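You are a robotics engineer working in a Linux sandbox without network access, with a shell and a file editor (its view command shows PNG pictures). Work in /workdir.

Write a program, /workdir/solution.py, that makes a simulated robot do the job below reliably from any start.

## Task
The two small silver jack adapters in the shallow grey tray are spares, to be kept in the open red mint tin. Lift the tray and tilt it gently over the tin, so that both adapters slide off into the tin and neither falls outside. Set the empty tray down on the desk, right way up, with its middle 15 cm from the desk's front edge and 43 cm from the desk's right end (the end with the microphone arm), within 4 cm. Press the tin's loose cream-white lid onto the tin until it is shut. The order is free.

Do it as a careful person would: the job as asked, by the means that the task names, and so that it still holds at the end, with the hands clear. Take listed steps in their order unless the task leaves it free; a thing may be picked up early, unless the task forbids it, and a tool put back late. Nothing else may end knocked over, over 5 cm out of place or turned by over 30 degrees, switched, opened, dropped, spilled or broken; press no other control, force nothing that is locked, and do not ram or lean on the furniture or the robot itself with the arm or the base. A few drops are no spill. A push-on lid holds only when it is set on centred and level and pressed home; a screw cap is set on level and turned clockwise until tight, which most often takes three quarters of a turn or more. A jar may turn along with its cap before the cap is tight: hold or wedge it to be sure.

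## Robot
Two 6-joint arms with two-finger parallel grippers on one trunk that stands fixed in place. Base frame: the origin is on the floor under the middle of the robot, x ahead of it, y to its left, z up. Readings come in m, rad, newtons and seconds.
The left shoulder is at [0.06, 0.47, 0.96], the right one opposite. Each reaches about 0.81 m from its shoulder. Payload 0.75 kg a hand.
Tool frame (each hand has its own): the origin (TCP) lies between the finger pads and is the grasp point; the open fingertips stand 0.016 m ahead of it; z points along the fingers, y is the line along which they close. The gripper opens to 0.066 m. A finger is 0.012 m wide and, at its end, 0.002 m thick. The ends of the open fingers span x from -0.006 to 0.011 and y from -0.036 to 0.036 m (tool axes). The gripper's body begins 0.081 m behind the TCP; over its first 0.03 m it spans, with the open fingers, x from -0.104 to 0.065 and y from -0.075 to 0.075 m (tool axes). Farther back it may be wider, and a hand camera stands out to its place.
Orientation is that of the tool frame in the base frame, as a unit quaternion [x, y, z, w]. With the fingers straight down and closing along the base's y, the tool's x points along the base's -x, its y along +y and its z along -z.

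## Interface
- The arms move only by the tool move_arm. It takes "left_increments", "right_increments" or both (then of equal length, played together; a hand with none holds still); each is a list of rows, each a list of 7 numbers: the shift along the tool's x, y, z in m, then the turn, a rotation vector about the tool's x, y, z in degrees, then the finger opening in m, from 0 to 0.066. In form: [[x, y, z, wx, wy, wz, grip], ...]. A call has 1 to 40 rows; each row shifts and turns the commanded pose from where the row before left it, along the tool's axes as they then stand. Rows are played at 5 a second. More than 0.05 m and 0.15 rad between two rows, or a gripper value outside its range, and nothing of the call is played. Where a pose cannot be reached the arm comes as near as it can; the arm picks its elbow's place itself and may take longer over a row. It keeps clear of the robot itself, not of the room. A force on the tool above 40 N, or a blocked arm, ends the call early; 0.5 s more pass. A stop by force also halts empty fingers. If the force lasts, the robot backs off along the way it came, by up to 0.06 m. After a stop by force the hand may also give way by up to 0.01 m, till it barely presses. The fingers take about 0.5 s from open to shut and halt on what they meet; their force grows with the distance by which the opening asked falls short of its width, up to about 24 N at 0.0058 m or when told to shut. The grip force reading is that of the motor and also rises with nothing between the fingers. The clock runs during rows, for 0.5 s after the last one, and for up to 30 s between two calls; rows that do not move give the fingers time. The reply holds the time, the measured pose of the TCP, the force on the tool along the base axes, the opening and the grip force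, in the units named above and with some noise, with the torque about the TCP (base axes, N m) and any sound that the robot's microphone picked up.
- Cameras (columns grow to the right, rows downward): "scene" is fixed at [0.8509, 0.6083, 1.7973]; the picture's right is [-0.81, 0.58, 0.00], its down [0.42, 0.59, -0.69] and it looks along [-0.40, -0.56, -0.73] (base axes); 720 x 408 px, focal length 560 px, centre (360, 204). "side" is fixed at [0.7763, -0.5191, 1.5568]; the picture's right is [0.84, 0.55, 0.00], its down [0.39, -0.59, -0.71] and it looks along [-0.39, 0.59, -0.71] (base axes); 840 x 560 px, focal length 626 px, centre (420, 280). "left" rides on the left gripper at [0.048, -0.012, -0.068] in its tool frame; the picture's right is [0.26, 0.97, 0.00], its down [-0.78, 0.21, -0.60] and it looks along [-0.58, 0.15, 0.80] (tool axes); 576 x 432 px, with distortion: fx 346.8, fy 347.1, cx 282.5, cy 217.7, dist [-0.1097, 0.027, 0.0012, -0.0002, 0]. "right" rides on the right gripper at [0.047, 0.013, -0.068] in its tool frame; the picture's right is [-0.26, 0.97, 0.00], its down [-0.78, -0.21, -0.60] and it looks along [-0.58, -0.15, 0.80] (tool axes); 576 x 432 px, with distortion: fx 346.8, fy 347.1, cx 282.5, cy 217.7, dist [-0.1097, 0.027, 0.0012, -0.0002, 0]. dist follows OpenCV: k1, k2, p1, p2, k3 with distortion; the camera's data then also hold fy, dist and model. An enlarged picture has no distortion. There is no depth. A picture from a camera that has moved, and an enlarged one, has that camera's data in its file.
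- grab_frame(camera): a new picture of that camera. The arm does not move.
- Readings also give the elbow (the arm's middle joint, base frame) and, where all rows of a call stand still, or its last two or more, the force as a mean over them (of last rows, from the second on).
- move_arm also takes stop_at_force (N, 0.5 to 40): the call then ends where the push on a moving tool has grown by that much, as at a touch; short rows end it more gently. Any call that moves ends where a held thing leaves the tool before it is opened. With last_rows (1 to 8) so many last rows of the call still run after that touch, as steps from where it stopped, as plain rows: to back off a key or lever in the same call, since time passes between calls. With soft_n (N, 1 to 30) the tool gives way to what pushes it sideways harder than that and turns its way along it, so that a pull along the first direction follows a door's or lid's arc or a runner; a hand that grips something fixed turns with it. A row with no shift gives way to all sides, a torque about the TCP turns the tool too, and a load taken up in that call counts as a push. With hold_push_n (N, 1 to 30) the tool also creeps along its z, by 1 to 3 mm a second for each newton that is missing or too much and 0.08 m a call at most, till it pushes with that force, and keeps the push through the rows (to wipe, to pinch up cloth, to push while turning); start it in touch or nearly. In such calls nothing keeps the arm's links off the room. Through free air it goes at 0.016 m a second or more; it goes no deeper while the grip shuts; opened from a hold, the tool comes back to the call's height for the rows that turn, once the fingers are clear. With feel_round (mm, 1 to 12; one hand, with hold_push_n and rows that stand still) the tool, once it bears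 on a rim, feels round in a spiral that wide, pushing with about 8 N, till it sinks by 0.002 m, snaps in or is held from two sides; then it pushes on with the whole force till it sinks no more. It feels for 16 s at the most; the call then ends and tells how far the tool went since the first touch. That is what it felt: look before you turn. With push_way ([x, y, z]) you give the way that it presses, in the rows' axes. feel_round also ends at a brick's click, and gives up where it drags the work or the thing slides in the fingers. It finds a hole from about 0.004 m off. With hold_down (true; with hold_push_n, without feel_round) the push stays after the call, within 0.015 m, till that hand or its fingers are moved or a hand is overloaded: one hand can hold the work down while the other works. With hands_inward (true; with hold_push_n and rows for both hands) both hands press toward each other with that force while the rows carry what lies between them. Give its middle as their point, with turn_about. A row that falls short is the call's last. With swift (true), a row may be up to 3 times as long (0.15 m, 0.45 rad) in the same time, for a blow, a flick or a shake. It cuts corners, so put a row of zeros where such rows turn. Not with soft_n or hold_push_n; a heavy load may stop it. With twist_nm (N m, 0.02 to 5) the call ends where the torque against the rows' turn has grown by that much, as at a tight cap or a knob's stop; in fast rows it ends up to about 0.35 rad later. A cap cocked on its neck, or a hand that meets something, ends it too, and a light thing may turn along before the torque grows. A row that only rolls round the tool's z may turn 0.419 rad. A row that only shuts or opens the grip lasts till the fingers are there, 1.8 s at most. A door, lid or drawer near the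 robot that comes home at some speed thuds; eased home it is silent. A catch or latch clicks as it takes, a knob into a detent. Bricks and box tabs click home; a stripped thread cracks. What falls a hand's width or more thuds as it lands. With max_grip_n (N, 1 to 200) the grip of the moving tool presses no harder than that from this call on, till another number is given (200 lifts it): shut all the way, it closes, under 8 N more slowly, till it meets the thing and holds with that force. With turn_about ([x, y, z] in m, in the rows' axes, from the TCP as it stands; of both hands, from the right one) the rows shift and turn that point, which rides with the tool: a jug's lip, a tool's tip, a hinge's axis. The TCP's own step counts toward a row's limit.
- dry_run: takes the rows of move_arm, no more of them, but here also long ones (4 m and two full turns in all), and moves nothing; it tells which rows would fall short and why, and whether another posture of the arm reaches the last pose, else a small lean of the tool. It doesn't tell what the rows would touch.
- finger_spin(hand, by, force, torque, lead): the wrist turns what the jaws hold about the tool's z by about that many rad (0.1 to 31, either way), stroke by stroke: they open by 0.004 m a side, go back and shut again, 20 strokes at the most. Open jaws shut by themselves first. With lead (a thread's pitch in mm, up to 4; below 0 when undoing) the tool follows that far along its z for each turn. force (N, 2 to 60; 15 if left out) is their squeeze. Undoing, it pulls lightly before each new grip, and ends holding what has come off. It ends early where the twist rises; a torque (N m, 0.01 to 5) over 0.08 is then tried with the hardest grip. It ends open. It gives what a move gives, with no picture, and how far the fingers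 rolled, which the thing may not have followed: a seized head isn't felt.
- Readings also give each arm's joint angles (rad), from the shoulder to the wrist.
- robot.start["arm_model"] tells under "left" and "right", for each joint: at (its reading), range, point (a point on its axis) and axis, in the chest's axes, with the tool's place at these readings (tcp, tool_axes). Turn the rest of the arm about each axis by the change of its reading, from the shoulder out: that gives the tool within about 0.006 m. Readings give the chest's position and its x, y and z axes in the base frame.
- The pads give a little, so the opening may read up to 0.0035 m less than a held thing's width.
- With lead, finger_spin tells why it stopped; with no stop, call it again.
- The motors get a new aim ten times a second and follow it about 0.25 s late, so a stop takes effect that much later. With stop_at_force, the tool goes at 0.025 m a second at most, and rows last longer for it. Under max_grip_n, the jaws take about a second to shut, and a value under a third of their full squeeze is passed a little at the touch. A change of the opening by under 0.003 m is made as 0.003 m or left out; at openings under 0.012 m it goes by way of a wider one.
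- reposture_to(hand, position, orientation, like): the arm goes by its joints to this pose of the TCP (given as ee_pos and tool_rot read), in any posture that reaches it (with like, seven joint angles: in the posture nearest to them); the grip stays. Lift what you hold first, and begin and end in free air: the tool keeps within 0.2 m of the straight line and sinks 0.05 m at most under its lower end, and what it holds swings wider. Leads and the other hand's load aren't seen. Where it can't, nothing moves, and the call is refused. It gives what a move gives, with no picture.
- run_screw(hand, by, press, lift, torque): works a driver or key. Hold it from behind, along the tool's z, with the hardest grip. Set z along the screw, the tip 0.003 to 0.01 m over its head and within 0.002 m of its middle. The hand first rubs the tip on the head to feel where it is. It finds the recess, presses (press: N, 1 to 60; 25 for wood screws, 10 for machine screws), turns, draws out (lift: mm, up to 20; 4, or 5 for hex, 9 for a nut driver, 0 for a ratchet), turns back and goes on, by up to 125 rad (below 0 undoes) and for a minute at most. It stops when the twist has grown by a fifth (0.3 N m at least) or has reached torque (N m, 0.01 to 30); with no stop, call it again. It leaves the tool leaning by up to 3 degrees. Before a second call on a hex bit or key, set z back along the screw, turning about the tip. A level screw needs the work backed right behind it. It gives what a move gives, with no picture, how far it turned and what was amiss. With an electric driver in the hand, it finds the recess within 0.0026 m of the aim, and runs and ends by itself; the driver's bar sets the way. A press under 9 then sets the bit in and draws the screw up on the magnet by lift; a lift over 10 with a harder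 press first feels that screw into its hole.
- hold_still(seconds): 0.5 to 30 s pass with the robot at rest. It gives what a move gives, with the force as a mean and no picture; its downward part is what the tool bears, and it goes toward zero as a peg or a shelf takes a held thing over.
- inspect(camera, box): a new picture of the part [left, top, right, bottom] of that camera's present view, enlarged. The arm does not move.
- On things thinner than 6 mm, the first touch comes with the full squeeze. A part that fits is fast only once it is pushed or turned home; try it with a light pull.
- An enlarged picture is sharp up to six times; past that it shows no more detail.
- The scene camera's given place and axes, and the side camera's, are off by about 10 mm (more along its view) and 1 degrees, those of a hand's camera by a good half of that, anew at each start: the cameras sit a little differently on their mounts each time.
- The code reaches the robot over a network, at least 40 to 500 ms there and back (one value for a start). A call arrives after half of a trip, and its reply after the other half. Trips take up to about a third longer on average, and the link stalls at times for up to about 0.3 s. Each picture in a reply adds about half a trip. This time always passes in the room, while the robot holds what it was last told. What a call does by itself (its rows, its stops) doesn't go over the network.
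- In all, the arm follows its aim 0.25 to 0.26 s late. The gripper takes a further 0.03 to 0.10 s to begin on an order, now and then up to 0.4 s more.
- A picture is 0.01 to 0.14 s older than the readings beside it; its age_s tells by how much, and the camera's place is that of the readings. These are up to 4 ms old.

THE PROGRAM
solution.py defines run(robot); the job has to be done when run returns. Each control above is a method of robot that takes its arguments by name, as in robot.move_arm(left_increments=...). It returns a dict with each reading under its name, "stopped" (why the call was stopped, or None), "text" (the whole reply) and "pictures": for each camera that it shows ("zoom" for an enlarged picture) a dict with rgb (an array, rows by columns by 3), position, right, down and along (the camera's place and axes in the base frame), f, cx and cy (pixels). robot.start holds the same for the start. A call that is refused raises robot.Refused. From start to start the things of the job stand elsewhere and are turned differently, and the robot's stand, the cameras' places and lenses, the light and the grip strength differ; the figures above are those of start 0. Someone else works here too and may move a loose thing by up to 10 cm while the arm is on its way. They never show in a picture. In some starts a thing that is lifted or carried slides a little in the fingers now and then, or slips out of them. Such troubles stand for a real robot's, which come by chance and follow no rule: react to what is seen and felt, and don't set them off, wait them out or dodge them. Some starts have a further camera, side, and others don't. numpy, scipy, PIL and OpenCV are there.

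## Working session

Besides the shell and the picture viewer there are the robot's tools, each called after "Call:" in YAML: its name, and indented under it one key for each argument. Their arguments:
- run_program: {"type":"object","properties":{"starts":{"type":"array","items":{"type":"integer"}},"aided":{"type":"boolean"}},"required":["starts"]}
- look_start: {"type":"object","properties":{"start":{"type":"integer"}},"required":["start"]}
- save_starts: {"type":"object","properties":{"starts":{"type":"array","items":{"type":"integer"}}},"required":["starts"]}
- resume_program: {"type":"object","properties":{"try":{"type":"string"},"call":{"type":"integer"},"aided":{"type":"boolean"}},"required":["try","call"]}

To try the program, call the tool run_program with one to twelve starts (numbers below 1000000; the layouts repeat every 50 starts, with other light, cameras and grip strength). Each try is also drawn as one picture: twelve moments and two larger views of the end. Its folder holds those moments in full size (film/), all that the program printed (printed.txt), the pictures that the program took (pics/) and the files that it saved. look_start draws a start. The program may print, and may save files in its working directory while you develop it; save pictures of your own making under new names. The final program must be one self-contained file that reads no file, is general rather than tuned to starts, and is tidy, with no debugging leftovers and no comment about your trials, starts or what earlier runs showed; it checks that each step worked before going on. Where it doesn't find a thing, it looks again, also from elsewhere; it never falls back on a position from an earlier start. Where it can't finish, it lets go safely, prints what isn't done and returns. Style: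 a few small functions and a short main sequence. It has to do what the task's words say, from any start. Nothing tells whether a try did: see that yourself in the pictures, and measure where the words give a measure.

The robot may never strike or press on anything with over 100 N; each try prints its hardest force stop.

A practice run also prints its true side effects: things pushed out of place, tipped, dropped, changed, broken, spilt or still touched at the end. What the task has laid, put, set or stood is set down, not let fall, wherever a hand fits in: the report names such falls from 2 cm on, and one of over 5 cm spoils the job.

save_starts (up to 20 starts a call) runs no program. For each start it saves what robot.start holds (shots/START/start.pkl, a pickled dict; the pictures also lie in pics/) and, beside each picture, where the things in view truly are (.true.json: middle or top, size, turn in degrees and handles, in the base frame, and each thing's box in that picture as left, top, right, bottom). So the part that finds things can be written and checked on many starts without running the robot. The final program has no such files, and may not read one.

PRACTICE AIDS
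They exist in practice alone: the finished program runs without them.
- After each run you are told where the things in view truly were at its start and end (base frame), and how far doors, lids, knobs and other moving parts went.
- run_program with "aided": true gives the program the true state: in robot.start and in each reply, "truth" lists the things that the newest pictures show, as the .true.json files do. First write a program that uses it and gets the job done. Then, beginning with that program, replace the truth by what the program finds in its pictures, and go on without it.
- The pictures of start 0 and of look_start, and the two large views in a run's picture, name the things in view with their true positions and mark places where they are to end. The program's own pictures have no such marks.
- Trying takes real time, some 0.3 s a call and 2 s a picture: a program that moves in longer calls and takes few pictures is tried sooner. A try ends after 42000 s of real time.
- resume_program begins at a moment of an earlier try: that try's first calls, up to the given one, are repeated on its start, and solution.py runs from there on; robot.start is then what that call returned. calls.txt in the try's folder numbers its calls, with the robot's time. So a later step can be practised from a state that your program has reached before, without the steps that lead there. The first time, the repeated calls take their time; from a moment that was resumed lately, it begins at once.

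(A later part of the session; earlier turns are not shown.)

Call:
run_program:
  starts: [117,123,124,125,126,127,128,129,130,131,132,133]
  aided: true

```text
start 117: the program ran to its end; ended at 385 s after 333 calls; force stops 0; side effects: none; picture: runs/062_start117/film.png
truly, at the start (base frame, m): badge blank tray middle [0.45, -0.18, 0.807], turned -90.0 degrees; mint tin middle [0.551, 0.077, 0.835], turned 103.0 degrees; jack adapter middle [0.45, -0.196, 0.809], turned -90.0 degrees; jack adapter middle [0.459, -0.171, 0.809], turned -90.0 degrees; studio desk top [0.47, -0.01, 0.8], turned -90.0 degrees; microphone boom middle [0.472, -0.336, 1.223], turned to 45.0 degrees (shut -5.0, open 45.0); mint tin lid middle [0.45, 0.1, 0.806], turned -90.0 degrees; headphones middle [0.471, 0.344, 0.842], turned -70.0 degrees; gate pedal footswitch middle [0.616, -0.192, 0.847], slid to -0.0 (shut 0.0, open 0.004); chorus pedal footswitch middle [0.646, -0.118, 0.847], slid to -0.0 (shut 0.0, open 0.004); preamp power switch middle [0.682, -0.29, 0.911], turned to 38.0 degrees (shut 0.0, open 38.0)
truly, at the end (base frame, m): badge blank tray middle [0.43, -0.294, 0.807], turned -113.0 degrees; mint tin middle [0.567, 0.078, 0.835], turned 103.0 degrees; jack adapter middle [0.554, 0.074, 0.808], turned 105.0 degrees; jack adapter middle [0.566, 0.074, 0.808], turned 107.0 degrees; studio desk top [0.47, -0.01, 0.8], turned -90.0 degrees; headphones middle [0.471, 0.344, 0.842], turned -70.0 degrees; left control key middle [0.317, 0.236, 0.678], slid to -0.0 (shut 0.0, open 0.002); microphone boom middle [0.472, -0.336, 1.223], turned to 45.0 degrees (shut -5.0, open 45.0); right arrow key middle [0.317, -0.091, 0.678], slid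 to -0.0 (shut 0.0, open 0.002); left alt key middle [0.317, 0.207, 0.678], slid to -0.0 (shut 0.0, open 0.002); headphone lead middle [0.446, 0.523, 0.808]; function key middle [0.317, 0.182, 0.678], slid to -0.0 (shut 0.0, open 0.002); microphone arm middle [0.344, -0.629, 0.965], turned to -20.0 degrees (shut -20.0, open 80.0); down arrow key middle [0.317, -0.072, 0.678], slid to -0.0 (shut 0.0, open 0.002); up arrow key middle [0.337, -0.072, 0.678], slid to -0.0 (shut 0.0, open 0.002); left arrow key middle [0.317, -0.052, 0.678], slid to -0.0 (shut 0.0, open 0.002)
truly, parts that move: microphone boom turns from -5 (shut) to 45 (open) degrees: 45 at the start, 45 to 45 on the way, 45 at the end; gate pedal footswitch slides from 0 (shut) to 4 (open) mm: -0 at the start, -0 to -0 on the way, -0 at the end; chorus pedal footswitch slides from 0 (shut) to 4 (open) mm: -0 at the start, -0 to -0 on the way, -0 at the end; preamp power switch turns from 0 (shut) to 38 (open) degrees: 38 at the start, 38 to 38 on the way, 38 at the end; right arrow key slides from 0 (shut) to 2 (open) mm: -0 at the start, -0 to -0 on the way, -0 at the end; down arrow key slides from 0 (shut) to 2 (open) mm: -0 at the start, -0 to -0 on the way, -0 at the end; up arrow key slides from 0 (shut) to 2 (open) mm: -0 at the start, -0 to -0 on the way, -0 at the end; left arrow key slides from 0 (shut) to 2 (open) mm: -0 at the start, -0 to -0 on the way, -0 at the end
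The job is done.

start 123: the program ran to its end; ended at 390 s after 317 calls; force stops 0; side effects: none; picture: runs/062_start123/film.png
truly, at the start (base frame, m): badge blank tray middle [0.45, -0.13, 0.807], turned -90.0 degrees; mint tin middle [0.533, 0.118, 0.835], turned 74.0 degrees; jack adapter middle [0.45, -0.146, 0.809], turned -90.0 degrees; jack adapter middle [0.459, -0.121, 0.809], turned -90.0 degrees; studio desk top [0.47, 0.04, 0.8], turned -90.0 degrees; microphone boom middle [0.472, -0.286, 1.223], turned to 45.0 degrees (shut -5.0, open 45.0); mint tin lid middle [0.45, 0.15, 0.806], turned -90.0 degrees; gate pedal footswitch middle [0.616, -0.142, 0.847], slid to -0.0 (shut 0.0, open 0.004); headphones middle [0.471, 0.395, 0.842], turned -70.0 degrees
truly, at the end (base frame, m): badge blank tray middle [0.436, -0.237, 0.807], turned -111.0 degrees; mint tin middle [0.547, 0.124, 0.835], turned 84.0 degrees; jack adapter middle [0.532, 0.131, 0.814], turned 81.0 degrees; jack adapter middle [0.549, 0.13, 0.808], turned -149.0 degrees; studio desk top [0.47, 0.04, 0.8], turned -90.0 degrees; headphones middle [0.471, 0.395, 0.842], turned -70.0 degrees; microphone arm middle [0.345, -0.579, 0.965], turned to -20.0 degrees (shut -20.0, open 80.0); microphone boom middle [0.472, -0.286, 1.223], turned to 45.0 degrees (shut -5.0, open 45.0); function key middle [0.317, 0.232, 0.678], slid to -0.0 (shut 0.0, open 0.002); space bar middle [0.317, 0.16, 0.678], slid to -0.0 (shut 0.0, open 0.002); computer mouse middle [0.39, -0.43, 0.679], turned -98.0 degrees; mint tin lid middle [0.548, 0.122, 0.876], turned -96.0 degrees; right arrow key middle [0.317, -0.041, 0.678], slid to -0.0 (shut 0.0, open 0.002); down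 arrow key middle [0.317, -0.022, 0.678], slid to -0.0 (shut 0.0, open 0.002); full stop key middle [0.341, 0.104, 0.678], slid to -0.0 (shut 0.0, open 0.002); up arrow key middle [0.337, -0.022, 0.678], slid to -0.0 (shut 0.0, open 0.002)
truly, parts that move: microphone boom turns from -5 (shut) to 45 (open) degrees: 45 at the start, 45 to 45 on the way, 45 at the end; gate pedal footswitch slides from 0 (shut) to 4 (open) mm: -0 at the start, -0 to -0 on the way, -0 at the end; microphone arm turns from -20 (shut) to 80 (open) degrees: -20 at the start, -20 to -20 on the way, -20 at the end; right arrow key slides from 0 (shut) to 2 (open) mm: -0 at the start, -0 to -0 on the way, -0 at the end; function key slides from 0 (shut) to 2 (open) mm: -0 at the start, -0 to -0 on the way, -0 at the end; v key slides from 0 (shut) to 2 (open) mm: -0 at the start, -0 to -0 on the way, -0 at the end; space bar slides from 0 (shut) to 2 (open) mm: -0 at the start, -0 to -0 on the way, -0 at the end; c key slides from 0 (shut) to 2 (open) mm: -0 at the start, -0 to -0 on the way, -0 at the end
The job is done.

start 124: the program ran to its end; ended at 400 s after 328 calls; force stops 0; side effects: none; picture: runs/062_start124/film.png
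truly, at the start (base frame, m): badge blank tray middle [0.45, -0.13, 0.807], turned -90.0 degrees; mint tin middle [0.517, 0.072, 0.835], turned 12.0 degrees; jack adapter middle [0.45, -0.146, 0.809], turned -90.0 degrees; jack adapter middle [0.459, -0.121, 0.809], turned -90.0 degrees; studio desk top [0.47, 0.04, 0.8], turned -90.0 degrees; microphone boom middle [0.472, -0.286, 1.223], turned to 45.0 degrees (shut -5.0, open 45.0); mint tin lid middle [0.45, 0.15, 0.806], turned -90.0 degrees; gate pedal footswitch middle [0.616, -0.142, 0.847], slid to -0.0 (shut 0.0, open 0.004); preamp power switch middle [0.682, -0.239, 0.911], turned to 38.0 degrees (shut 0.0, open 38.0); headphones middle [0.471, 0.395, 0.842], turned -70.0 degrees; microphone arm middle [0.345, -0.579, 0.965], turned to -20.0 degrees (shut -20.0, open 80.0)
truly, at the end (base frame, m): badge blank tray middle [0.427, -0.245, 0.807], turned -114.0 degrees; mint tin middle [0.514, 0.067, 0.835], turned 11.0 degrees; jack adapter middle [0.509, 0.075, 0.808], turned 168.0 degrees; jack adapter middle [0.513, 0.051, 0.808], turned 9.0 degrees; studio desk top [0.47, 0.04, 0.8], turned -90.0 degrees; headphones middle [0.471, 0.395, 0.842], turned -70.0 degrees; microphone arm middle [0.345, -0.579, 0.965], turned to -20.0 degrees (shut -20.0, open 80.0); microphone boom middle [0.472, -0.286, 1.223], turned to 45.0 degrees (shut -5.0, open 45.0); computer mouse middle [0.39, -0.43, 0.679], turned -98.0 degrees; mint tin lid middle [0.514, 0.067, 0.876], turned 11.0 degrees; right arrow key middle [0.317, -0.041, 0.678], slid to -0.0 (shut 0.0, open 0.002); down arrow key middle [0.317, -0.022, 0.678], slid to -0.0 (shut 0.0, open 0.002); headphone lead middle [0.445, 0.573, 0.808]; up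 arrow key middle [0.337, -0.022, 0.678], slid to -0.0 (shut 0.0, open 0.002); computer keyboard middle [0.359, 0.12, 0.667], turned -90.0 degrees; left arrow key middle [0.317, -0.002, 0.678], slid to -0.0 (shut 0.0, open 0.002)
truly, parts that move: microphone boom turns from -5 (shut) to 45 (open) degrees: 45 at the start, 45 to 45 on the way, 45 at the end; gate pedal footswitch slides from 0 (shut) to 4 (open) mm: -0 at the start, -0 to -0 on the way, -0 at the end; preamp power switch turns from 0 (shut) to 38 (open) degrees: 38 at the start, 38 to 38 on the way, 38 at the end; microphone arm turns from -20 (shut) to 80 (open) degrees: -20 at the start, -20 to -20 on the way, -20 at the end; function key slides from 0 (shut) to 2 (open) mm: -0 at the start, -0 to -0 on the way, -0 at the end; space bar slides from 0 (shut) to 2 (open) mm: -0 at the start, -0 to -0 on the way, -0 at the end; left alt key slides from 0 (shut) to 2 (open) mm: -0 at the start, -0 to -0 on the way, -0 at the end; left control key slides from 0 (shut) to 2 (open) mm: -0 at the start, -0 to -0 on the way, -0 at the end
The job is done.

start 125: the program ran to its end; ended at 821 s after 743 calls; force stops 3, the hardest at 43 N; side effects: none; picture: runs/062_start125/film.png
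truly, at the start (base frame, m): badge blank tray middle [0.5, -0.18, 0.807], turned -90.0 degrees; mint tin middle [0.598, 0.013, 0.835], turned 69.0 degrees; jack adapter middle [0.5, -0.196, 0.809], turned -90.0 degrees; jack adapter middle [0.509, -0.171, 0.809], turned -90.0 degrees; studio desk top [0.52, -0.01, 0.8], turned -90.0 degrees; microphone boom middle [0.522, -0.336, 1.223], turned to 45.0 degrees (shut -5.0, open 45.0); mint tin lid middle [0.5, 0.1, 0.806], turned -90.0 degrees; headphones middle [0.521, 0.345, 0.842], turned -70.0 degrees
truly, at the end (base frame, m): badge blank tray middle [0.474, -0.3, 0.807], turned -118.0 degrees; mint tin middle [0.613, 0.007, 0.835], turned 63.0 degrees; jack adapter middle [0.603, 0.019, 0.808], turned 63.0 degrees; jack adapter middle [0.611, 0.001, 0.808], turned 39.0 degrees; studio desk top [0.52, -0.01, 0.8], turned -90.0 degrees; headphones middle [0.521, 0.345, 0.842], turned -70.0 degrees; right arrow key middle [0.367, -0.091, 0.678], slid to -0.0 (shut 0.0, open 0.002); down arrow key middle [0.367, -0.072, 0.678], slid to -0.0 (shut 0.0, open 0.002); headphone lead middle [0.495, 0.523, 0.808]; up arrow key middle [0.387, -0.072, 0.678], slid to -0.0 (shut 0.0, open 0.002); microphone arm middle [0.395, -0.629, 0.965], turned to -20.0 degrees (shut -20.0, open 80.0); left arrow key middle [0.367, -0.052, 0.678], slid to -0.0 (shut 0.0, open 0.002); microphone boom middle [0.522, -0.336, 1.223], turned to 45.0 degrees (shut -5.0, open 45.0); computer mouse middle [0.44, -0.48, 0.679], turned -98.0 degrees; right control key middle [0.367, 0.004, 0.678], slid to -0.0 (shut 0.0, open 0.002); right shift key middle [0.391, -0.006, 0.678], slid to -0.0 (shut 0.0, open 0.002)
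truly, parts that move: microphone boom turns from -5 (shut) to 45 (open) degrees: 45 at the start, 45 to 45 on the way, 45 at the end; left alt key slides from 0 (shut) to 2 (open) mm: -0 at the start, -0 to -0 on the way, -0 at the end; left control key slides from 0 (shut) to 2 (open) mm: -0 at the start, -0 to -0 on the way, -0 at the end; function key slides from 0 (shut) to 2 (open) mm: -0 at the start, -0 to -0 on the way, -0 at the end; space bar slides from 0 (shut) to 2 (open) mm: -0 at the start, -0 to -0 on the way, -0 at the end; m key slides from 0 (shut) to 2 (open) mm: -0 at the start, -0 to -0 on the way, -0 at the end; comma key slides from 0 (shut) to 2 (open) mm: -0 at the start, -0 to -0 on the way, -0 at the end; full stop key slides from 0 (shut) to 2 (open) mm: -0 at the start, -0 to -0 on the way, -0 at the end
Trouble: the lid is not heard to snap home.
Trouble: the lid is not heard to snap home.
Trouble: the lid is not heard to snap home.
Trouble: the lid is not heard to snap home.
Trouble: the lid is not heard to snap home.
The job is done.

start 126: the program ran to its end; ended at 392 s after 332 calls; force stops 0; side effects: none; picture: runs/062_start126/film.png
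truly, at the start (base frame, m): badge blank tray middle [0.45, -0.13, 0.807], turned -90.0 degrees; mint tin middle [0.365, 0.042, 0.835], turned -153.0 degrees; jack adapter middle [0.45, -0.146, 0.809], turned -90.0 degrees; jack adapter middle [0.459, -0.121, 0.809], turned -90.0 degrees; studio desk top [0.47, 0.04, 0.8], turned -90.0 degrees; microphone boom middle [0.472, -0.286, 1.223], turned to 45.0 degrees (shut -5.0, open 45.0); mint tin lid middle [0.45, 0.15, 0.806], turned -90.0 degrees; gate pedal footswitch middle [0.616, -0.142, 0.847], slid to -0.0 (shut 0.0, open 0.004); preamp power switch middle [0.682, -0.239, 0.911], turned to 38.0 degrees (shut 0.0, open 38.0); microphone arm middle [0.345, -0.579, 0.965], turned to -20.0 degrees (shut -20.0, open 80.0); headphones middle [0.471, 0.395, 0.842], turned -70.0 degrees
truly, at the end (base frame, m): badge blank tray middle [0.446, -0.259, 0.807], turned -111.0 degrees; mint tin middle [0.358, 0.044, 0.835], turned -150.0 degrees; jack adapter middle [0.356, 0.059, 0.808], turned 33.0 degrees; jack adapter middle [0.357, 0.034, 0.808], turned 17.0 degrees; studio desk top [0.47, 0.04, 0.8], turned -90.0 degrees; headphones middle [0.471, 0.395, 0.842], turned -70.0 degrees; mint tin lid middle [0.358, 0.044, 0.876], turned -150.0 degrees; microphone arm middle [0.345, -0.579, 0.965], turned to -20.0 degrees (shut -20.0, open 80.0); microphone boom middle [0.472, -0.286, 1.223], turned to 45.0 degrees (shut -5.0, open 45.0); space bar middle [0.317, 0.16, 0.678], slid to -0.0 (shut 0.0, open 0.002); right arrow key middle [0.317, -0.041, 0.678], slid to -0.0 (shut 0.0, open 0.002); up arrow key middle [0.337, -0.022, 0.678], slid to -0.0 (shut 0.0, open 0.002); computer keyboard middle [0.359,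 0.12, 0.667], turned -90.0 degrees; gate pedal footswitch middle [0.616, -0.142, 0.847], slid to -0.0 (shut 0.0, open 0.004)
truly, parts that move: microphone boom turns from -5 (shut) to 45 (open) degrees: 45 at the start, 45 to 45 on the way, 45 at the end; gate pedal footswitch slides from 0 (shut) to 4 (open) mm: -0 at the start, -0 to -0 on the way, -0 at the end; preamp power switch turns from 0 (shut) to 38 (open) degrees: 38 at the start, 38 to 38 on the way, 38 at the end; microphone arm turns from -20 (shut) to 80 (open) degrees: -20 at the start, -20 to -20 on the way, -20 at the end; right arrow key slides from 0 (shut) to 2 (open) mm: -0 at the start, -0 to -0 on the way, -0 at the end; down arrow key slides from 0 (shut) to 2 (open) mm: -0 at the start, -0 to -0 on the way, -0 at the end; function key slides from 0 (shut) to 2 (open) mm: -0 at the start, -0 to -0 on the way, -0 at the end; v key slides from 0 (shut) to 2 (open) mm: -0 at the start, -0 to -0 on the way, -0 at the end
The job is done.

start 127: the program ran to its end; ended at 486 s after 357 calls; force stops 0; side effects: none; picture: runs/062_start127/film.png
truly, at the start (base frame, m): badge blank tray middle [0.45, -0.13, 0.807], turned -90.0 degrees; mint tin middle [0.532, 0.067, 0.835], turned 98.0 degrees; jack adapter middle [0.45, -0.146, 0.809], turned -90.0 degrees; jack adapter middle [0.459, -0.121, 0.809], turned -90.0 degrees; studio desk top [0.47, 0.04, 0.8], turned -90.0 degrees; microphone boom middle [0.472, -0.286, 1.223], turned to 45.0 degrees (shut -5.0, open 45.0); mint tin lid middle [0.45, 0.15, 0.806], turned -90.0 degrees; headphones middle [0.471, 0.395, 0.842], turned -70.0 degrees; gate pedal footswitch middle [0.616, -0.142, 0.847], slid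 to -0.0 (shut 0.0, open 0.004)
truly, at the end (base frame, m): badge blank tray middle [0.441, -0.252, 0.807], turned -113.0 degrees; mint tin middle [0.533, 0.07, 0.835], turned 99.0 degrees; jack adapter middle [0.534, 0.08, 0.813], turned 52.0 degrees; jack adapter middle [0.52, 0.07, 0.808], turned 102.0 degrees; studio desk top [0.47, 0.04, 0.8], turned -90.0 degrees; headphones middle [0.471, 0.395, 0.842], turned -70.0 degrees; microphone arm middle [0.345, -0.579, 0.965], turned to -20.0 degrees (shut -20.0, open 80.0); microphone boom middle [0.472, -0.286, 1.223], turned to 45.0 degrees (shut -5.0, open 45.0); computer mouse middle [0.39, -0.43, 0.679], turned -98.0 degrees; right arrow key middle [0.317, -0.041, 0.678], slid to -0.0 (shut 0.0, open 0.002); mint tin lid middle [0.533, 0.07, 0.876], turned -82.0 degrees; headphone lead middle [0.445, 0.573, 0.808]; computer keyboard middle [0.359, 0.12, 0.667], turned -90.0 degrees; gate pedal footswitch middle [0.616, -0.142, 0.847], slid to -0.0 (shut 0.0, open 0.004); vocal microphone lead middle [0.498, -0.608, 0.824]
truly, parts that move: microphone boom turns from -5 (shut) to 45 (open) degrees: 45 at the start, 45 to 45 on the way, 45 at the end; gate pedal footswitch slides from 0 (shut) to 4 (open) mm: -0 at the start, -0 to -0 on the way, -0 at the end; microphone arm turns from -20 (shut) to 80 (open) degrees: -20 at the start, -20 to -20 on the way, -20 at the end; space bar slides from 0 (shut) to 2 (open) mm: -0 at the start, -0 to -0 on the way, -0 at the end; right alt key slides from 0 (shut) to 2 (open) mm: -0 at the start, -0 to -0 on the way, -0 at the end; right control key slides from 0 (shut) to 2 (open) mm: -0 at the start, -0 to -0 on the way, -0 at the end; function key slides from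 0 (shut) to 2 (open) mm: -0 at the start, -0 to -0 on the way, -0 at the end; left alt key slides from 0 (shut) to 2 (open) mm: -0 at the start, -0 to -0 on the way, -0 at the end
The job is done.

start 128: the program ran to its end; ended at 436 s after 335 calls; force stops 0; side effects: none; picture: runs/062_start128/film.png
truly, at the start (base frame, m): badge blank tray middle [0.5, -0.13, 0.807], turned -90.0 degrees; mint tin middle [0.595, 0.12, 0.835], turned -8.0 degrees; jack adapter middle [0.5, -0.146, 0.809], turned -90.0 degrees; jack adapter middle [0.509, -0.121, 0.809], turned -90.0 degrees; studio desk top [0.52, 0.04, 0.8], turned -90.0 degrees; microphone boom middle [0.522, -0.286, 1.223], turned to 45.0 degrees (shut -5.0, open 45.0); mint tin lid middle [0.5, 0.15, 0.806], turned -90.0 degrees; headphones middle [0.521, 0.395, 0.842], turned -70.0 degrees
truly, at the end (base frame, m): badge blank tray middle [0.473, -0.258, 0.807], turned -112.0 degrees; mint tin middle [0.588, 0.113, 0.835], turned -8.0 degrees; jack adapter middle [0.584, 0.103, 0.816], turned -179.0 degrees; jack adapter middle [0.58, 0.113, 0.808], turned -60.0 degrees; studio desk top [0.52, 0.04, 0.8], turned -90.0 degrees; headphones middle [0.521, 0.395, 0.842], turned -70.0 degrees; microphone arm middle [0.395, -0.579, 0.965], turned to -20.0 degrees (shut -20.0, open 80.0); microphone boom middle [0.522, -0.286, 1.223], turned to 45.0 degrees (shut -5.0, open 45.0); computer mouse middle [0.44, -0.43, 0.679], turned -98.0 degrees; right arrow key middle [0.367, -0.041, 0.678], slid to -0.0 (shut 0.0, open 0.002); mint tin lid middle [0.588, 0.113, 0.876], turned -8.0 degrees; down arrow key middle [0.367, -0.022, 0.678], slid to -0.0 (shut 0.0, open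 0.002); up arrow key middle [0.387, -0.022, 0.678], slid to -0.0 (shut 0.0, open 0.002); computer keyboard middle [0.409, 0.12, 0.667], turned -90.0 degrees; headphone lead middle [0.495, 0.573, 0.808]; left arrow key middle [0.367, -0.002, 0.678], slid to -0.0 (shut 0.0, open 0.002)
truly, parts that move: microphone boom turns from -5 (shut) to 45 (open) degrees: 45 at the start, 45 to 45 on the way, 45 at the end; microphone arm turns from -20 (shut) to 80 (open) degrees: -20 at the start, -20 to -20 on the way, -20 at the end; slash key slides from 0 (shut) to 2 (open) mm: -0 at the start, -0 to -0 on the way, -0 at the end; right control key slides from 0 (shut) to 2 (open) mm: -0 at the start, -0 to -0 on the way, -0 at the end; right shift key slides from 0 (shut) to 2 (open) mm: -0 at the start, -0 to -0 on the way, -0 at the end; function key slides from 0 (shut) to 2 (open) mm: -0 at the start, -0 to -0 on the way, -0 at the end; space bar slides from 0 (shut) to 2 (open) mm: -0 at the start, -0 to -0 on the way, -0 at the end; left alt key slides from 0 (shut) to 2 (open) mm: -0 at the start, -0 to -0 on the way, -0 at the end
The job is done.

start 129: the program ran to its end; ended at 607 s after 432 calls; force stops 0; side effects: none; picture: runs/062_start129/film.png
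truly, at the start (base frame, m): badge blank tray middle [0.45, -0.18, 0.807], turned -90.0 degrees; mint tin middle [0.534, -0.026, 0.835], turned -110.0 degrees; jack adapter middle [0.45, -0.196, 0.809], turned -90.0 degrees; jack adapter middle [0.459, -0.171, 0.809], turned -90.0 degrees; studio desk top [0.47, -0.01, 0.8], turned -90.0 degrees; microphone boom middle [0.472, -0.336, 1.223], turned to 45.0 degrees (shut -5.0, open 45.0); mint tin lid middle [0.45, 0.1, 0.806], turned -90.0 degrees; headphones middle [0.471, 0.345, 0.842], turned -70.0 degrees
truly, at the end (base frame, m): badge blank tray middle [0.448, -0.317, 0.807], turned -107.0 degrees; mint tin middle [0.538, -0.031, 0.835], turned -115.0 degrees; jack adapter middle [0.548, -0.031, 0.808], turned 68.0 degrees; jack adapter middle [0.527, -0.024, 0.808], turned 59.0 degrees; studio desk top [0.47, -0.01, 0.8], turned -90.0 degrees; headphones middle [0.471, 0.345, 0.842], turned -70.0 degrees; right arrow key middle [0.317, -0.091, 0.678], slid to -0.0 (shut 0.0, open 0.002); microphone boom middle [0.472, -0.336, 1.223], turned to 45.0 degrees (shut -5.0, open 45.0); down arrow key middle [0.317, -0.072, 0.678], slid to -0.0 (shut 0.0, open 0.002); headphone lead middle [0.445, 0.523, 0.808]; up arrow key middle [0.337, -0.072, 0.678], slid to -0.0 (shut 0.0, open 0.002); microphone arm middle [0.345, -0.629, 0.965], turned to -20.0 degrees (shut -20.0, open 80.0); left arrow key middle [0.317, -0.052, 0.678], slid to -0.0 (shut 0.0, open 0.002); mint tin lid middle [0.538, -0.031, 0.876], turned -111.0 degrees; right shift key middle [0.341, -0.006, 0.678], slid to -0.0 (shut 0.0, open 0.002); right control key middle [0.317, 0.004, 0.678], slid to -0.0 (shut 0.0, open 0.002)
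truly, parts that move: microphone boom turns from -5 (shut) to 45 (open) degrees: 45 at the start, 45 to 45 on the way, 45 at the end; right arrow key slides from 0 (shut) to 2 (open) mm: -0 at the start, -0 to -0 on the way, -0 at the end; down arrow key slides from 0 (shut) to 2 (open) mm: -0 at the start, -0 to -0 on the way, -0 at the end; left arrow key slides from 0 (shut) to 2 (open) mm: -0 at the start, -0 to -0 on the way, -0 at the end; up arrow key slides from 0 (shut) to 2 (open) mm: -0 at the start, -0 to -0 on the way, -0 at the end; right alt key slides from 0 (shut) to 2 (open) mm: -0 at the start, -0 to -0 on the way, -0 at the end; right control key slides from 0 (shut) to 2 (open) mm: -0 at the start, -0 to -0 on the way, -0 at the end; left alt key slides from 0 (shut) to 2 (open) mm: -0 at the start, -0 to -0 on the way, -0 at the end
Trouble: the left hand has missed its grasp.
Trouble: the left hand has missed its grasp.
The job is done.

start 130: the program ran to its end; ended at 462 s after 413 calls; force stops 0; side effects: none; picture: runs/062_start130/film.png
truly, at the start (base frame, m): badge blank tray middle [0.4, -0.13, 0.807], turned -90.0 degrees; mint tin middle [0.47, 0.031, 0.835], turned -11.0 degrees; jack adapter middle [0.4, -0.146, 0.809], turned -90.0 degrees; jack adapter middle [0.409, -0.121, 0.809], turned -90.0 degrees; studio desk top [0.42, 0.04, 0.8], turned -90.0 degrees; microphone boom middle [0.422, -0.286, 1.223], turned to 45.0 degrees (shut -5.0, open 45.0); mint tin lid middle [0.4, 0.15, 0.806], turned -90.0 degrees; gate pedal footswitch middle [0.566, -0.142, 0.847], slid to -0.0 (shut 0.0, open 0.004); preamp power switch middle [0.632, -0.239, 0.911], turned to 38.0 degrees (shut 0.0,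 open 38.0); preamp phantom switch middle [0.632, -0.285, 0.902], turned to -0.0 degrees (shut 0.0, open 38.0); chorus pedal footswitch middle [0.596, -0.067, 0.847], slid to -0.0 (shut 0.0, open 0.004); gate pedal middle [0.6, -0.145, 0.82], turned -95.0 degrees; headphones middle [0.421, 0.395, 0.842], turned -70.0 degrees; preamp pad switch middle [0.632, -0.329, 0.902], turned to -0.0 degrees (shut 0.0, open 38.0); gate pedal depth knob middle [0.633, -0.163, 0.848], turned to 108.0 degrees (shut 0.0, open 270.0); gate pedal level knob middle [0.635, -0.133, 0.848], turned to 108.0 degrees (shut 0.0, open 270.0)
truly, at the end (base frame, m): badge blank tray middle [0.396, -0.246, 0.807], turned -116.0 degrees; mint tin middle [0.476, 0.026, 0.835], turned -11.0 degrees; jack adapter middle [0.48, 0.01, 0.808], turned 177.0 degrees; jack adapter middle [0.477, 0.031, 0.825], turned -88.0 degrees; studio desk top [0.42, 0.04, 0.8], turned -90.0 degrees; headphones middle [0.421, 0.395, 0.842], turned -70.0 degrees; microphone arm middle [0.295, -0.579, 0.965], turned to -20.0 degrees (shut -20.0, open 80.0); microphone boom middle [0.422, -0.286, 1.223], turned to 45.0 degrees (shut -5.0, open 45.0); space bar middle [0.267, 0.16, 0.678], slid to -0.0 (shut 0.0, open 0.002); headphone lead middle [0.395, 0.573, 0.808]; right arrow key middle [0.267, -0.041, 0.678], slid to -0.0 (shut 0.0, open 0.002); mint tin lid middle [0.476, 0.026, 0.876], turned -10.0 degrees; gate pedal footswitch middle [0.566, -0.142, 0.847], slid to -0.0 (shut 0.0, open 0.004); down arrow key middle [0.267, -0.022, 0.678], slid to -0.0 (shut 0.0, open 0.002); computer keyboard middle [0.309, 0.12, 0.667], turned -90.0 degrees; right alt key middle [0.267, 0.084, 0.678], slid to -0.0 (shut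 0.0, open 0.002)
truly, parts that move: microphone boom turns from -5 (shut) to 45 (open) degrees: 45 at the start, 45 to 45 on the way, 45 at the end; gate pedal footswitch slides from 0 (shut) to 4 (open) mm: -0 at the start, -0 to -0 on the way, -0 at the end; preamp power switch turns from 0 (shut) to 38 (open) degrees: 38 at the start, 38 to 38 on the way, 38 at the end; preamp phantom switch turns from 0 (shut) to 38 (open) degrees: -0 at the start, -0 to -0 on the way, -0 at the end; chorus pedal footswitch slides from 0 (shut) to 4 (open) mm: -0 at the start, -0 to -0 on the way, -0 at the end; preamp pad switch turns from 0 (shut) to 38 (open) degrees: -0 at the start, -0 to -0 on the way, -0 at the end; gate pedal depth knob turns from 0 (shut) to 270 (open) degrees: 108 at the start, 108 to 108 on the way, 108 at the end; gate pedal level knob turns from 0 (shut) to 270 (open) degrees: 108 at the start, 108 to 108 on the way, 108 at the end
Trouble: the lid is not heard to snap home.
Trouble: the left arm has stopped in row 18 (left hand): the held thing left the tool; the commanded pose is now the measured one.
The job is done.

start 131: the program ran to its end; ended at 539 s after 333 calls; force stops 0; side effects: none; picture: runs/062_start131/film.png
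truly, at the start (base frame, m): badge blank tray middle [0.5, -0.18, 0.807], turned -90.0 degrees; mint tin middle [0.582, 0.093, 0.835], turned -54.0 degrees; jack adapter middle [0.5, -0.196, 0.809], turned -90.0 degrees; jack adapter middle [0.509, -0.171, 0.809], turned -90.0 degrees; studio desk top [0.52, -0.01, 0.8], turned -90.0 degrees; microphone boom middle [0.522, -0.336, 1.223], turned to 45.0 degrees (shut -5.0, open 45.0); mint tin lid middle [0.5, 0.1, 0.806], turned -90.0 degrees; headphones middle [0.521, 0.345, 0.842], turned -70.0 degrees
truly, at the end (base frame, m): badge blank tray middle [0.481, -0.291, 0.807], turned -114.0 degrees; mint tin middle [0.585, 0.095, 0.835], turned -53.0 degrees; jack adapter middle [0.573, 0.089, 0.808], turned 125.0 degrees; jack adapter middle [0.586, 0.088, 0.808], turned 124.0 degrees; studio desk top [0.52, -0.01, 0.8], turned -90.0 degrees; headphones middle [0.521, 0.345, 0.842], turned -70.0 degrees; right arrow key middle [0.367, -0.091, 0.678], slid to -0.0 (shut 0.0, open 0.002); microphone arm middle [0.395, -0.629, 0.965], turned to -20.0 degrees (shut -20.0, open 80.0); down arrow key middle [0.367, -0.072, 0.678], slid to -0.0 (shut 0.0, open 0.002); headphone lead middle [0.495, 0.523, 0.808]; microphone boom middle [0.522, -0.336, 1.223], turned to 45.0 degrees (shut -5.0, open 45.0); up arrow key middle [0.387, -0.072, 0.678], slid to -0.0 (shut 0.0, open 0.002); left arrow key middle [0.367, -0.052, 0.678], slid to -0.0 (shut 0.0, open 0.002); computer mouse middle [0.44, -0.48, 0.679], turned -98.0 degrees; mint tin lid middle [0.585, 0.095, 0.876], turned -53.0 degrees; right control key middle [0.367, 0.004, 0.678], slid to -0.0 (shut 0.0, open 0.002)
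truly, parts that move: microphone boom turns from -5 (shut) to 45 (open) degrees: 45 at the start, 45 to 45 on the way, 45 at the end; left alt key slides from 0 (shut) to 2 (open) mm: -0 at the start, -0 to -0 on the way, -0 at the end; left control key slides from 0 (shut) to 2 (open) mm: -0 at the start, -0 to -0 on the way, -0 at the end; function key slides from 0 (shut) to 2 (open) mm: -0 at the start, -0 to -0 on the way, -0 at the end; space bar slides from 0 (shut) to 2 (open) mm: -0 at the start, -0 to -0 on the way, -0 at the end; right alt key slides from 0 (shut) to 2 (open) mm: -0 at the start, -0 to -0 on the way, -0 at the end; slash key slides from 0 (shut) to 2 (open) mm: -0 at the start, -0 to -0 on the way, -0 at the end; z key slides from 0 (shut) to 2 (open) mm: -0 at the start, -0 to -0 on the way, -0 at the end
The job is done.

start 132: the program ran to its end; ended at 539 s after 344 calls; force stops 0; side effects: none; picture: runs/062_start132/film.png
truly, at the start (base frame, m): badge blank tray middle [0.5, -0.13, 0.807], turned -90.0 degrees; mint tin middle [0.406, 0.085, 0.835], turned 125.0 degrees; jack adapter middle [0.5, -0.146, 0.809], turned -90.0 degrees; jack adapter middle [0.509, -0.121, 0.809], turned -90.0 degrees; studio desk top [0.52, 0.04, 0.8], turned -90.0 degrees; microphone boom middle [0.522, -0.286, 1.223], turned to 45.0 degrees (shut -5.0, open 45.0); mint tin lid middle [0.5, 0.15, 0.806], turned -90.0 degrees; headphones middle [0.521, 0.395, 0.842], turned -70.0 degrees
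truly, at the end (base frame, m): badge blank tray middle [0.486, -0.228, 0.807], turned -114.0 degrees; mint tin middle [0.445, -0.008, 0.835], turned 125.0 degrees; jack adapter middle [0.455, -0.002, 0.808], turned 121.0 degrees; jack adapter middle [0.434, -0.011, 0.808], turned -57.0 degrees; studio desk top [0.52, 0.04, 0.8], turned -90.0 degrees; headphones middle [0.521, 0.395, 0.842], turned -70.0 degrees; microphone arm middle [0.395, -0.579, 0.965], turned to -20.0 degrees (shut -20.0, open 80.0); mint tin lid middle [0.445, -0.008, 0.876], turned -54.0 degrees; computer mouse middle [0.44, -0.43, 0.679], turned -98.0 degrees; microphone boom middle [0.522, -0.286, 1.223], turned to 45.0 degrees (shut -5.0, open 45.0); right arrow key middle [0.367, -0.041, 0.678], slid to -0.0 (shut 0.0, open 0.002); down arrow key middle [0.367, -0.022, 0.678], slid to -0.0 (shut 0.0, open 0.002); up arrow key middle [0.387, -0.022, 0.678], slid to -0.0 (shut 0.0, open 0.002); headphone lead middle [0.495, 0.573, 0.808]; computer keyboard middle [0.409, 0.12, 0.667], turned -90.0 degrees; left arrow key middle [0.367, -0.002, 0.678], slid to -0.0 (shut 0.0, open 0.002)
truly, parts that move: microphone boom turns from -5 (shut) to 45 (open) degrees: 45 at the start, 45 to 45 on the way, 45 at the end; microphone arm turns from -20 (shut) to 80 (open) degrees: -20 at the start, -20 to -20 on the way, -20 at the end; function key slides from 0 (shut) to 2 (open) mm: -0 at the start, -0 to -0 on the way, -0 at the end; space bar slides from 0 (shut) to 2 (open) mm: -0 at the start, -0 to -0 on the way, -0 at the end; left alt key slides from 0 (shut) to 2 (open) mm: -0 at the start, -0 to -0 on the way, -0 at the end; left control key slides from 0 (shut) to 2 (open) mm: -0 at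 the start, -0 to -0 on the way, -0 at the end; right alt key slides from 0 (shut) to 2 (open) mm: -0 at the start, -0 to -0 on the way, -0 at the end; right control key slides from 0 (shut) to 2 (open) mm: -0 at the start, -0 to -0 on the way, -0 at the end
Trouble: the tin is not seen where it should be.
The job is done.

start 133: the program ran to its end; ended at 490 s after 366 calls; force stops 0; side effects: none; picture: runs/062_start133/film.png
truly, at the start (base frame, m): badge blank tray middle [0.45, -0.08, 0.807], turned -90.0 degrees; mint tin middle [0.404, 0.107, 0.835], turned -16.0 degrees; jack adapter middle [0.45, -0.096, 0.809], turned -90.0 degrees; jack adapter middle [0.459, -0.071, 0.809], turned -90.0 degrees; studio desk top [0.47, 0.09, 0.8], turned -90.0 degrees; microphone boom middle [0.472, -0.236, 1.223], turned to 45.0 degrees (shut -5.0, open 45.0); mint tin lid middle [0.45, 0.2, 0.806], turned -90.0 degrees; headphones middle [0.471, 0.444, 0.842], turned -70.0 degrees; gate pedal footswitch middle [0.616, -0.092, 0.847], slid to -0.0 (shut 0.0, open 0.004)
truly, at the end (base frame, m): badge blank tray middle [0.442, -0.211, 0.807], turned -110.0 degrees; mint tin middle [0.38, 0.11, 0.835], turned -21.0 degrees; jack adapter middle [0.372, 0.104, 0.808], turned 168.0 degrees; jack adapter middle [0.389, 0.123, 0.808], turned 162.0 degrees; studio desk top [0.47, 0.09, 0.8], turned -90.0 degrees; mint tin lid middle [0.38, 0.11, 0.876], turned -22.0 degrees; microphone arm middle [0.344, -0.529, 0.965], turned to -20.0 degrees (shut -20.0, open 80.0); headphones middle [0.471, 0.444, 0.842], turned -70.0 degrees; computer mouse middle [0.39, -0.38, 0.679], turned -98.0 degrees; microphone boom middle [0.472, -0.236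, 1.223], turned to 45.0 degrees (shut -5.0, open 45.0); space bar middle [0.317, 0.21, 0.678], slid to -0.0 (shut 0.0, open 0.002); right alt key middle [0.317, 0.134, 0.678], slid to -0.0 (shut 0.0, open 0.002); computer keyboard middle [0.359, 0.17, 0.667], turned -90.0 degrees; right control key middle [0.317, 0.104, 0.678], slid to -0.0 (shut 0.0, open 0.002); right shift key middle [0.342, 0.094, 0.678], slid to -0.0 (shut 0.0, open 0.002); right arrow key middle [0.317, 0.009, 0.678], slid to -0.0 (shut 0.0, open 0.002)
truly, parts that move: microphone boom turns from -5 (shut) to 45 (open) degrees: 45 at the start, 45 to 45 on the way, 45 at the end; gate pedal footswitch slides from 0 (shut) to 4 (open) mm: -0 at the start, -0 to -0 on the way, -0 at the end; microphone arm turns from -20 (shut) to 80 (open) degrees: -20 at the start, -20 to -20 on the way, -20 at the end; space bar slides from 0 (shut) to 2 (open) mm: -0 at the start, -0 to -0 on the way, -0 at the end; m key slides from 0 (shut) to 2 (open) mm: -0 at the start, -0 to -0 on the way, -0 at the end; n key slides from 0 (shut) to 2 (open) mm: -0 at the start, -0 to -0 on the way, -0 at the end; comma key slides from 0 (shut) to 2 (open) mm: -0 at the start, -0 to -0 on the way, -0 at the end; b key slides from 0 (shut) to 2 (open) mm: -0 at the start, -0 to -0 on the way, -0 at the end
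Trouble: the right arm has stopped in row 9 (right hand): the held thing left the tool; the commanded pose is now the measured one.
The job is done.
```

```bash
cd /workdir && ls && ls runs | tail -20 && wc -l src/*.py && cat brief.sh mk.sh
```

```text
above.pkl
brief.sh
cal.pkl
cals.pkl
core.py
desks.pkl
dev.py
e1.py
ed.py
exp1.py
exp2.py
exp3.py
exp4.py
kin.py
kin0.py
lay.py
lib.py
libdev.py
lint.py
marks.pkl
mk.sh
moves.txt
new
pick.py
pics
pours.py
poursim.py
runs
scan.py
sheet.py
shots
show.py
showlog.py
solution.py
src
src_v1
src_v10
src_v2
src_v3
src_v4
src_v5
src_v6
src_v7
src_v8
src_v9
start0
t1.py
t10.py
t100.py
t101.py
t102.py
t103.py
t104.py
t105.py
t106.py
t107.py
t108.py
t109.py
t11.py
t110.py
t111.py
t112.py
t113.py
t114.py
t115.py
t116.py
t117.py
t118.py
t119.py
t12.py
t120.py
t121.py
t13.py
t14.py
t15.py
t16.py
t17.py
t18.py
t19.py
t2.py
t20.py
t21.py
t22.py
t23.py
t24.py
t25.py
t26.py
t27.py
t28.py
t29.py
t3.py
t30.py
t31.py
t32.py
t33.py
t34.py
t35.py
t36.py
t37.py
t38.py
t38b.py
t39.py
t4.py
t40.py
t41.py
t42.py
t43.py
t44.py
t45.py
t46.py
t47.py
t48.py
t49.py
t5.py
t50.py
t51.py
t52.py
t53.py
t54.py
t55.py
t56.py
t57.py
t58.py
t59.py
t6.py
t60.py
t61.py
t62.py
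t63.py
t64.py
t65.py
t66.py
t67.py
t68.py
t69.py
t7.py
t70.py
t72.py
t73.py
t74.py
t75.py
t76.py
t77.py
t78.py
t79.py
t8.py
t80.py
t81.py
t82.py
t83.py
t84.py
t85.py
t86.py
t87.py
t88.py
t89.py
t9.py
t90.py
t91.py
t92.py
t93.py
t94.py
t95.py
t96.py
t97.py
t98.py
t99.py
tab.py
trace.txt
v
vis.py
wide.py
061_start114
061_start115
061_start117
061_start118
061_start119
061_start120
061_start121
061_start122
062_start117
062_start123
062_start124
062_start125
062_start126
062_start127
062_start128
062_start129
062_start130
062_start131
062_start132
062_start133
   109 src/a_geometry.py
   362 src/b_vision.py
   274 src/c_arm.py
   176 src/d_steps.py
    33 src/dev.py
   402 src/e_job.py
    14 src/exp10.py
    12 src/exp11.py
    38 src/exp12.py
    14 src/exp13.py
     8 src/exp14.py
    14 src/exp15.py
    10 src/exp16.py
   107 src/exp17.py
    10 src/exp18.py
   112 src/exp19.py
    12 src/exp20.py
    13 src/exp5.py
    10 src/exp6.py
    27 src/exp7.py
    28 src/exp8.py
    16 src/exp9.py
    93 src/log.py
   101 src/tmp13.py
  1995 total
#!/bin/bash
# brief.sh run [from] [to] [pattern]
awk -v a=${2:-0} -v b=${3:-99999} '$1>=a && $1<=b' runs/$1/trace.txt | grep -E "${4:-took|TROUBLE|STOP|STEP|red_|rings|DESK|TRAY|MIC|LIDON|SOUND}" | cut -c1-140
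#!/bin/bash
cd /workdir; cat src/[a-z]_*.py > lib.py
if [ -n "$1" ]; then cat lib.py src/dev.py src/$1.py > solution.py; else cp lib.py solution.py; fi
cat lib.py src/dev.py > libdev.py
python3 -c "import solution"
```

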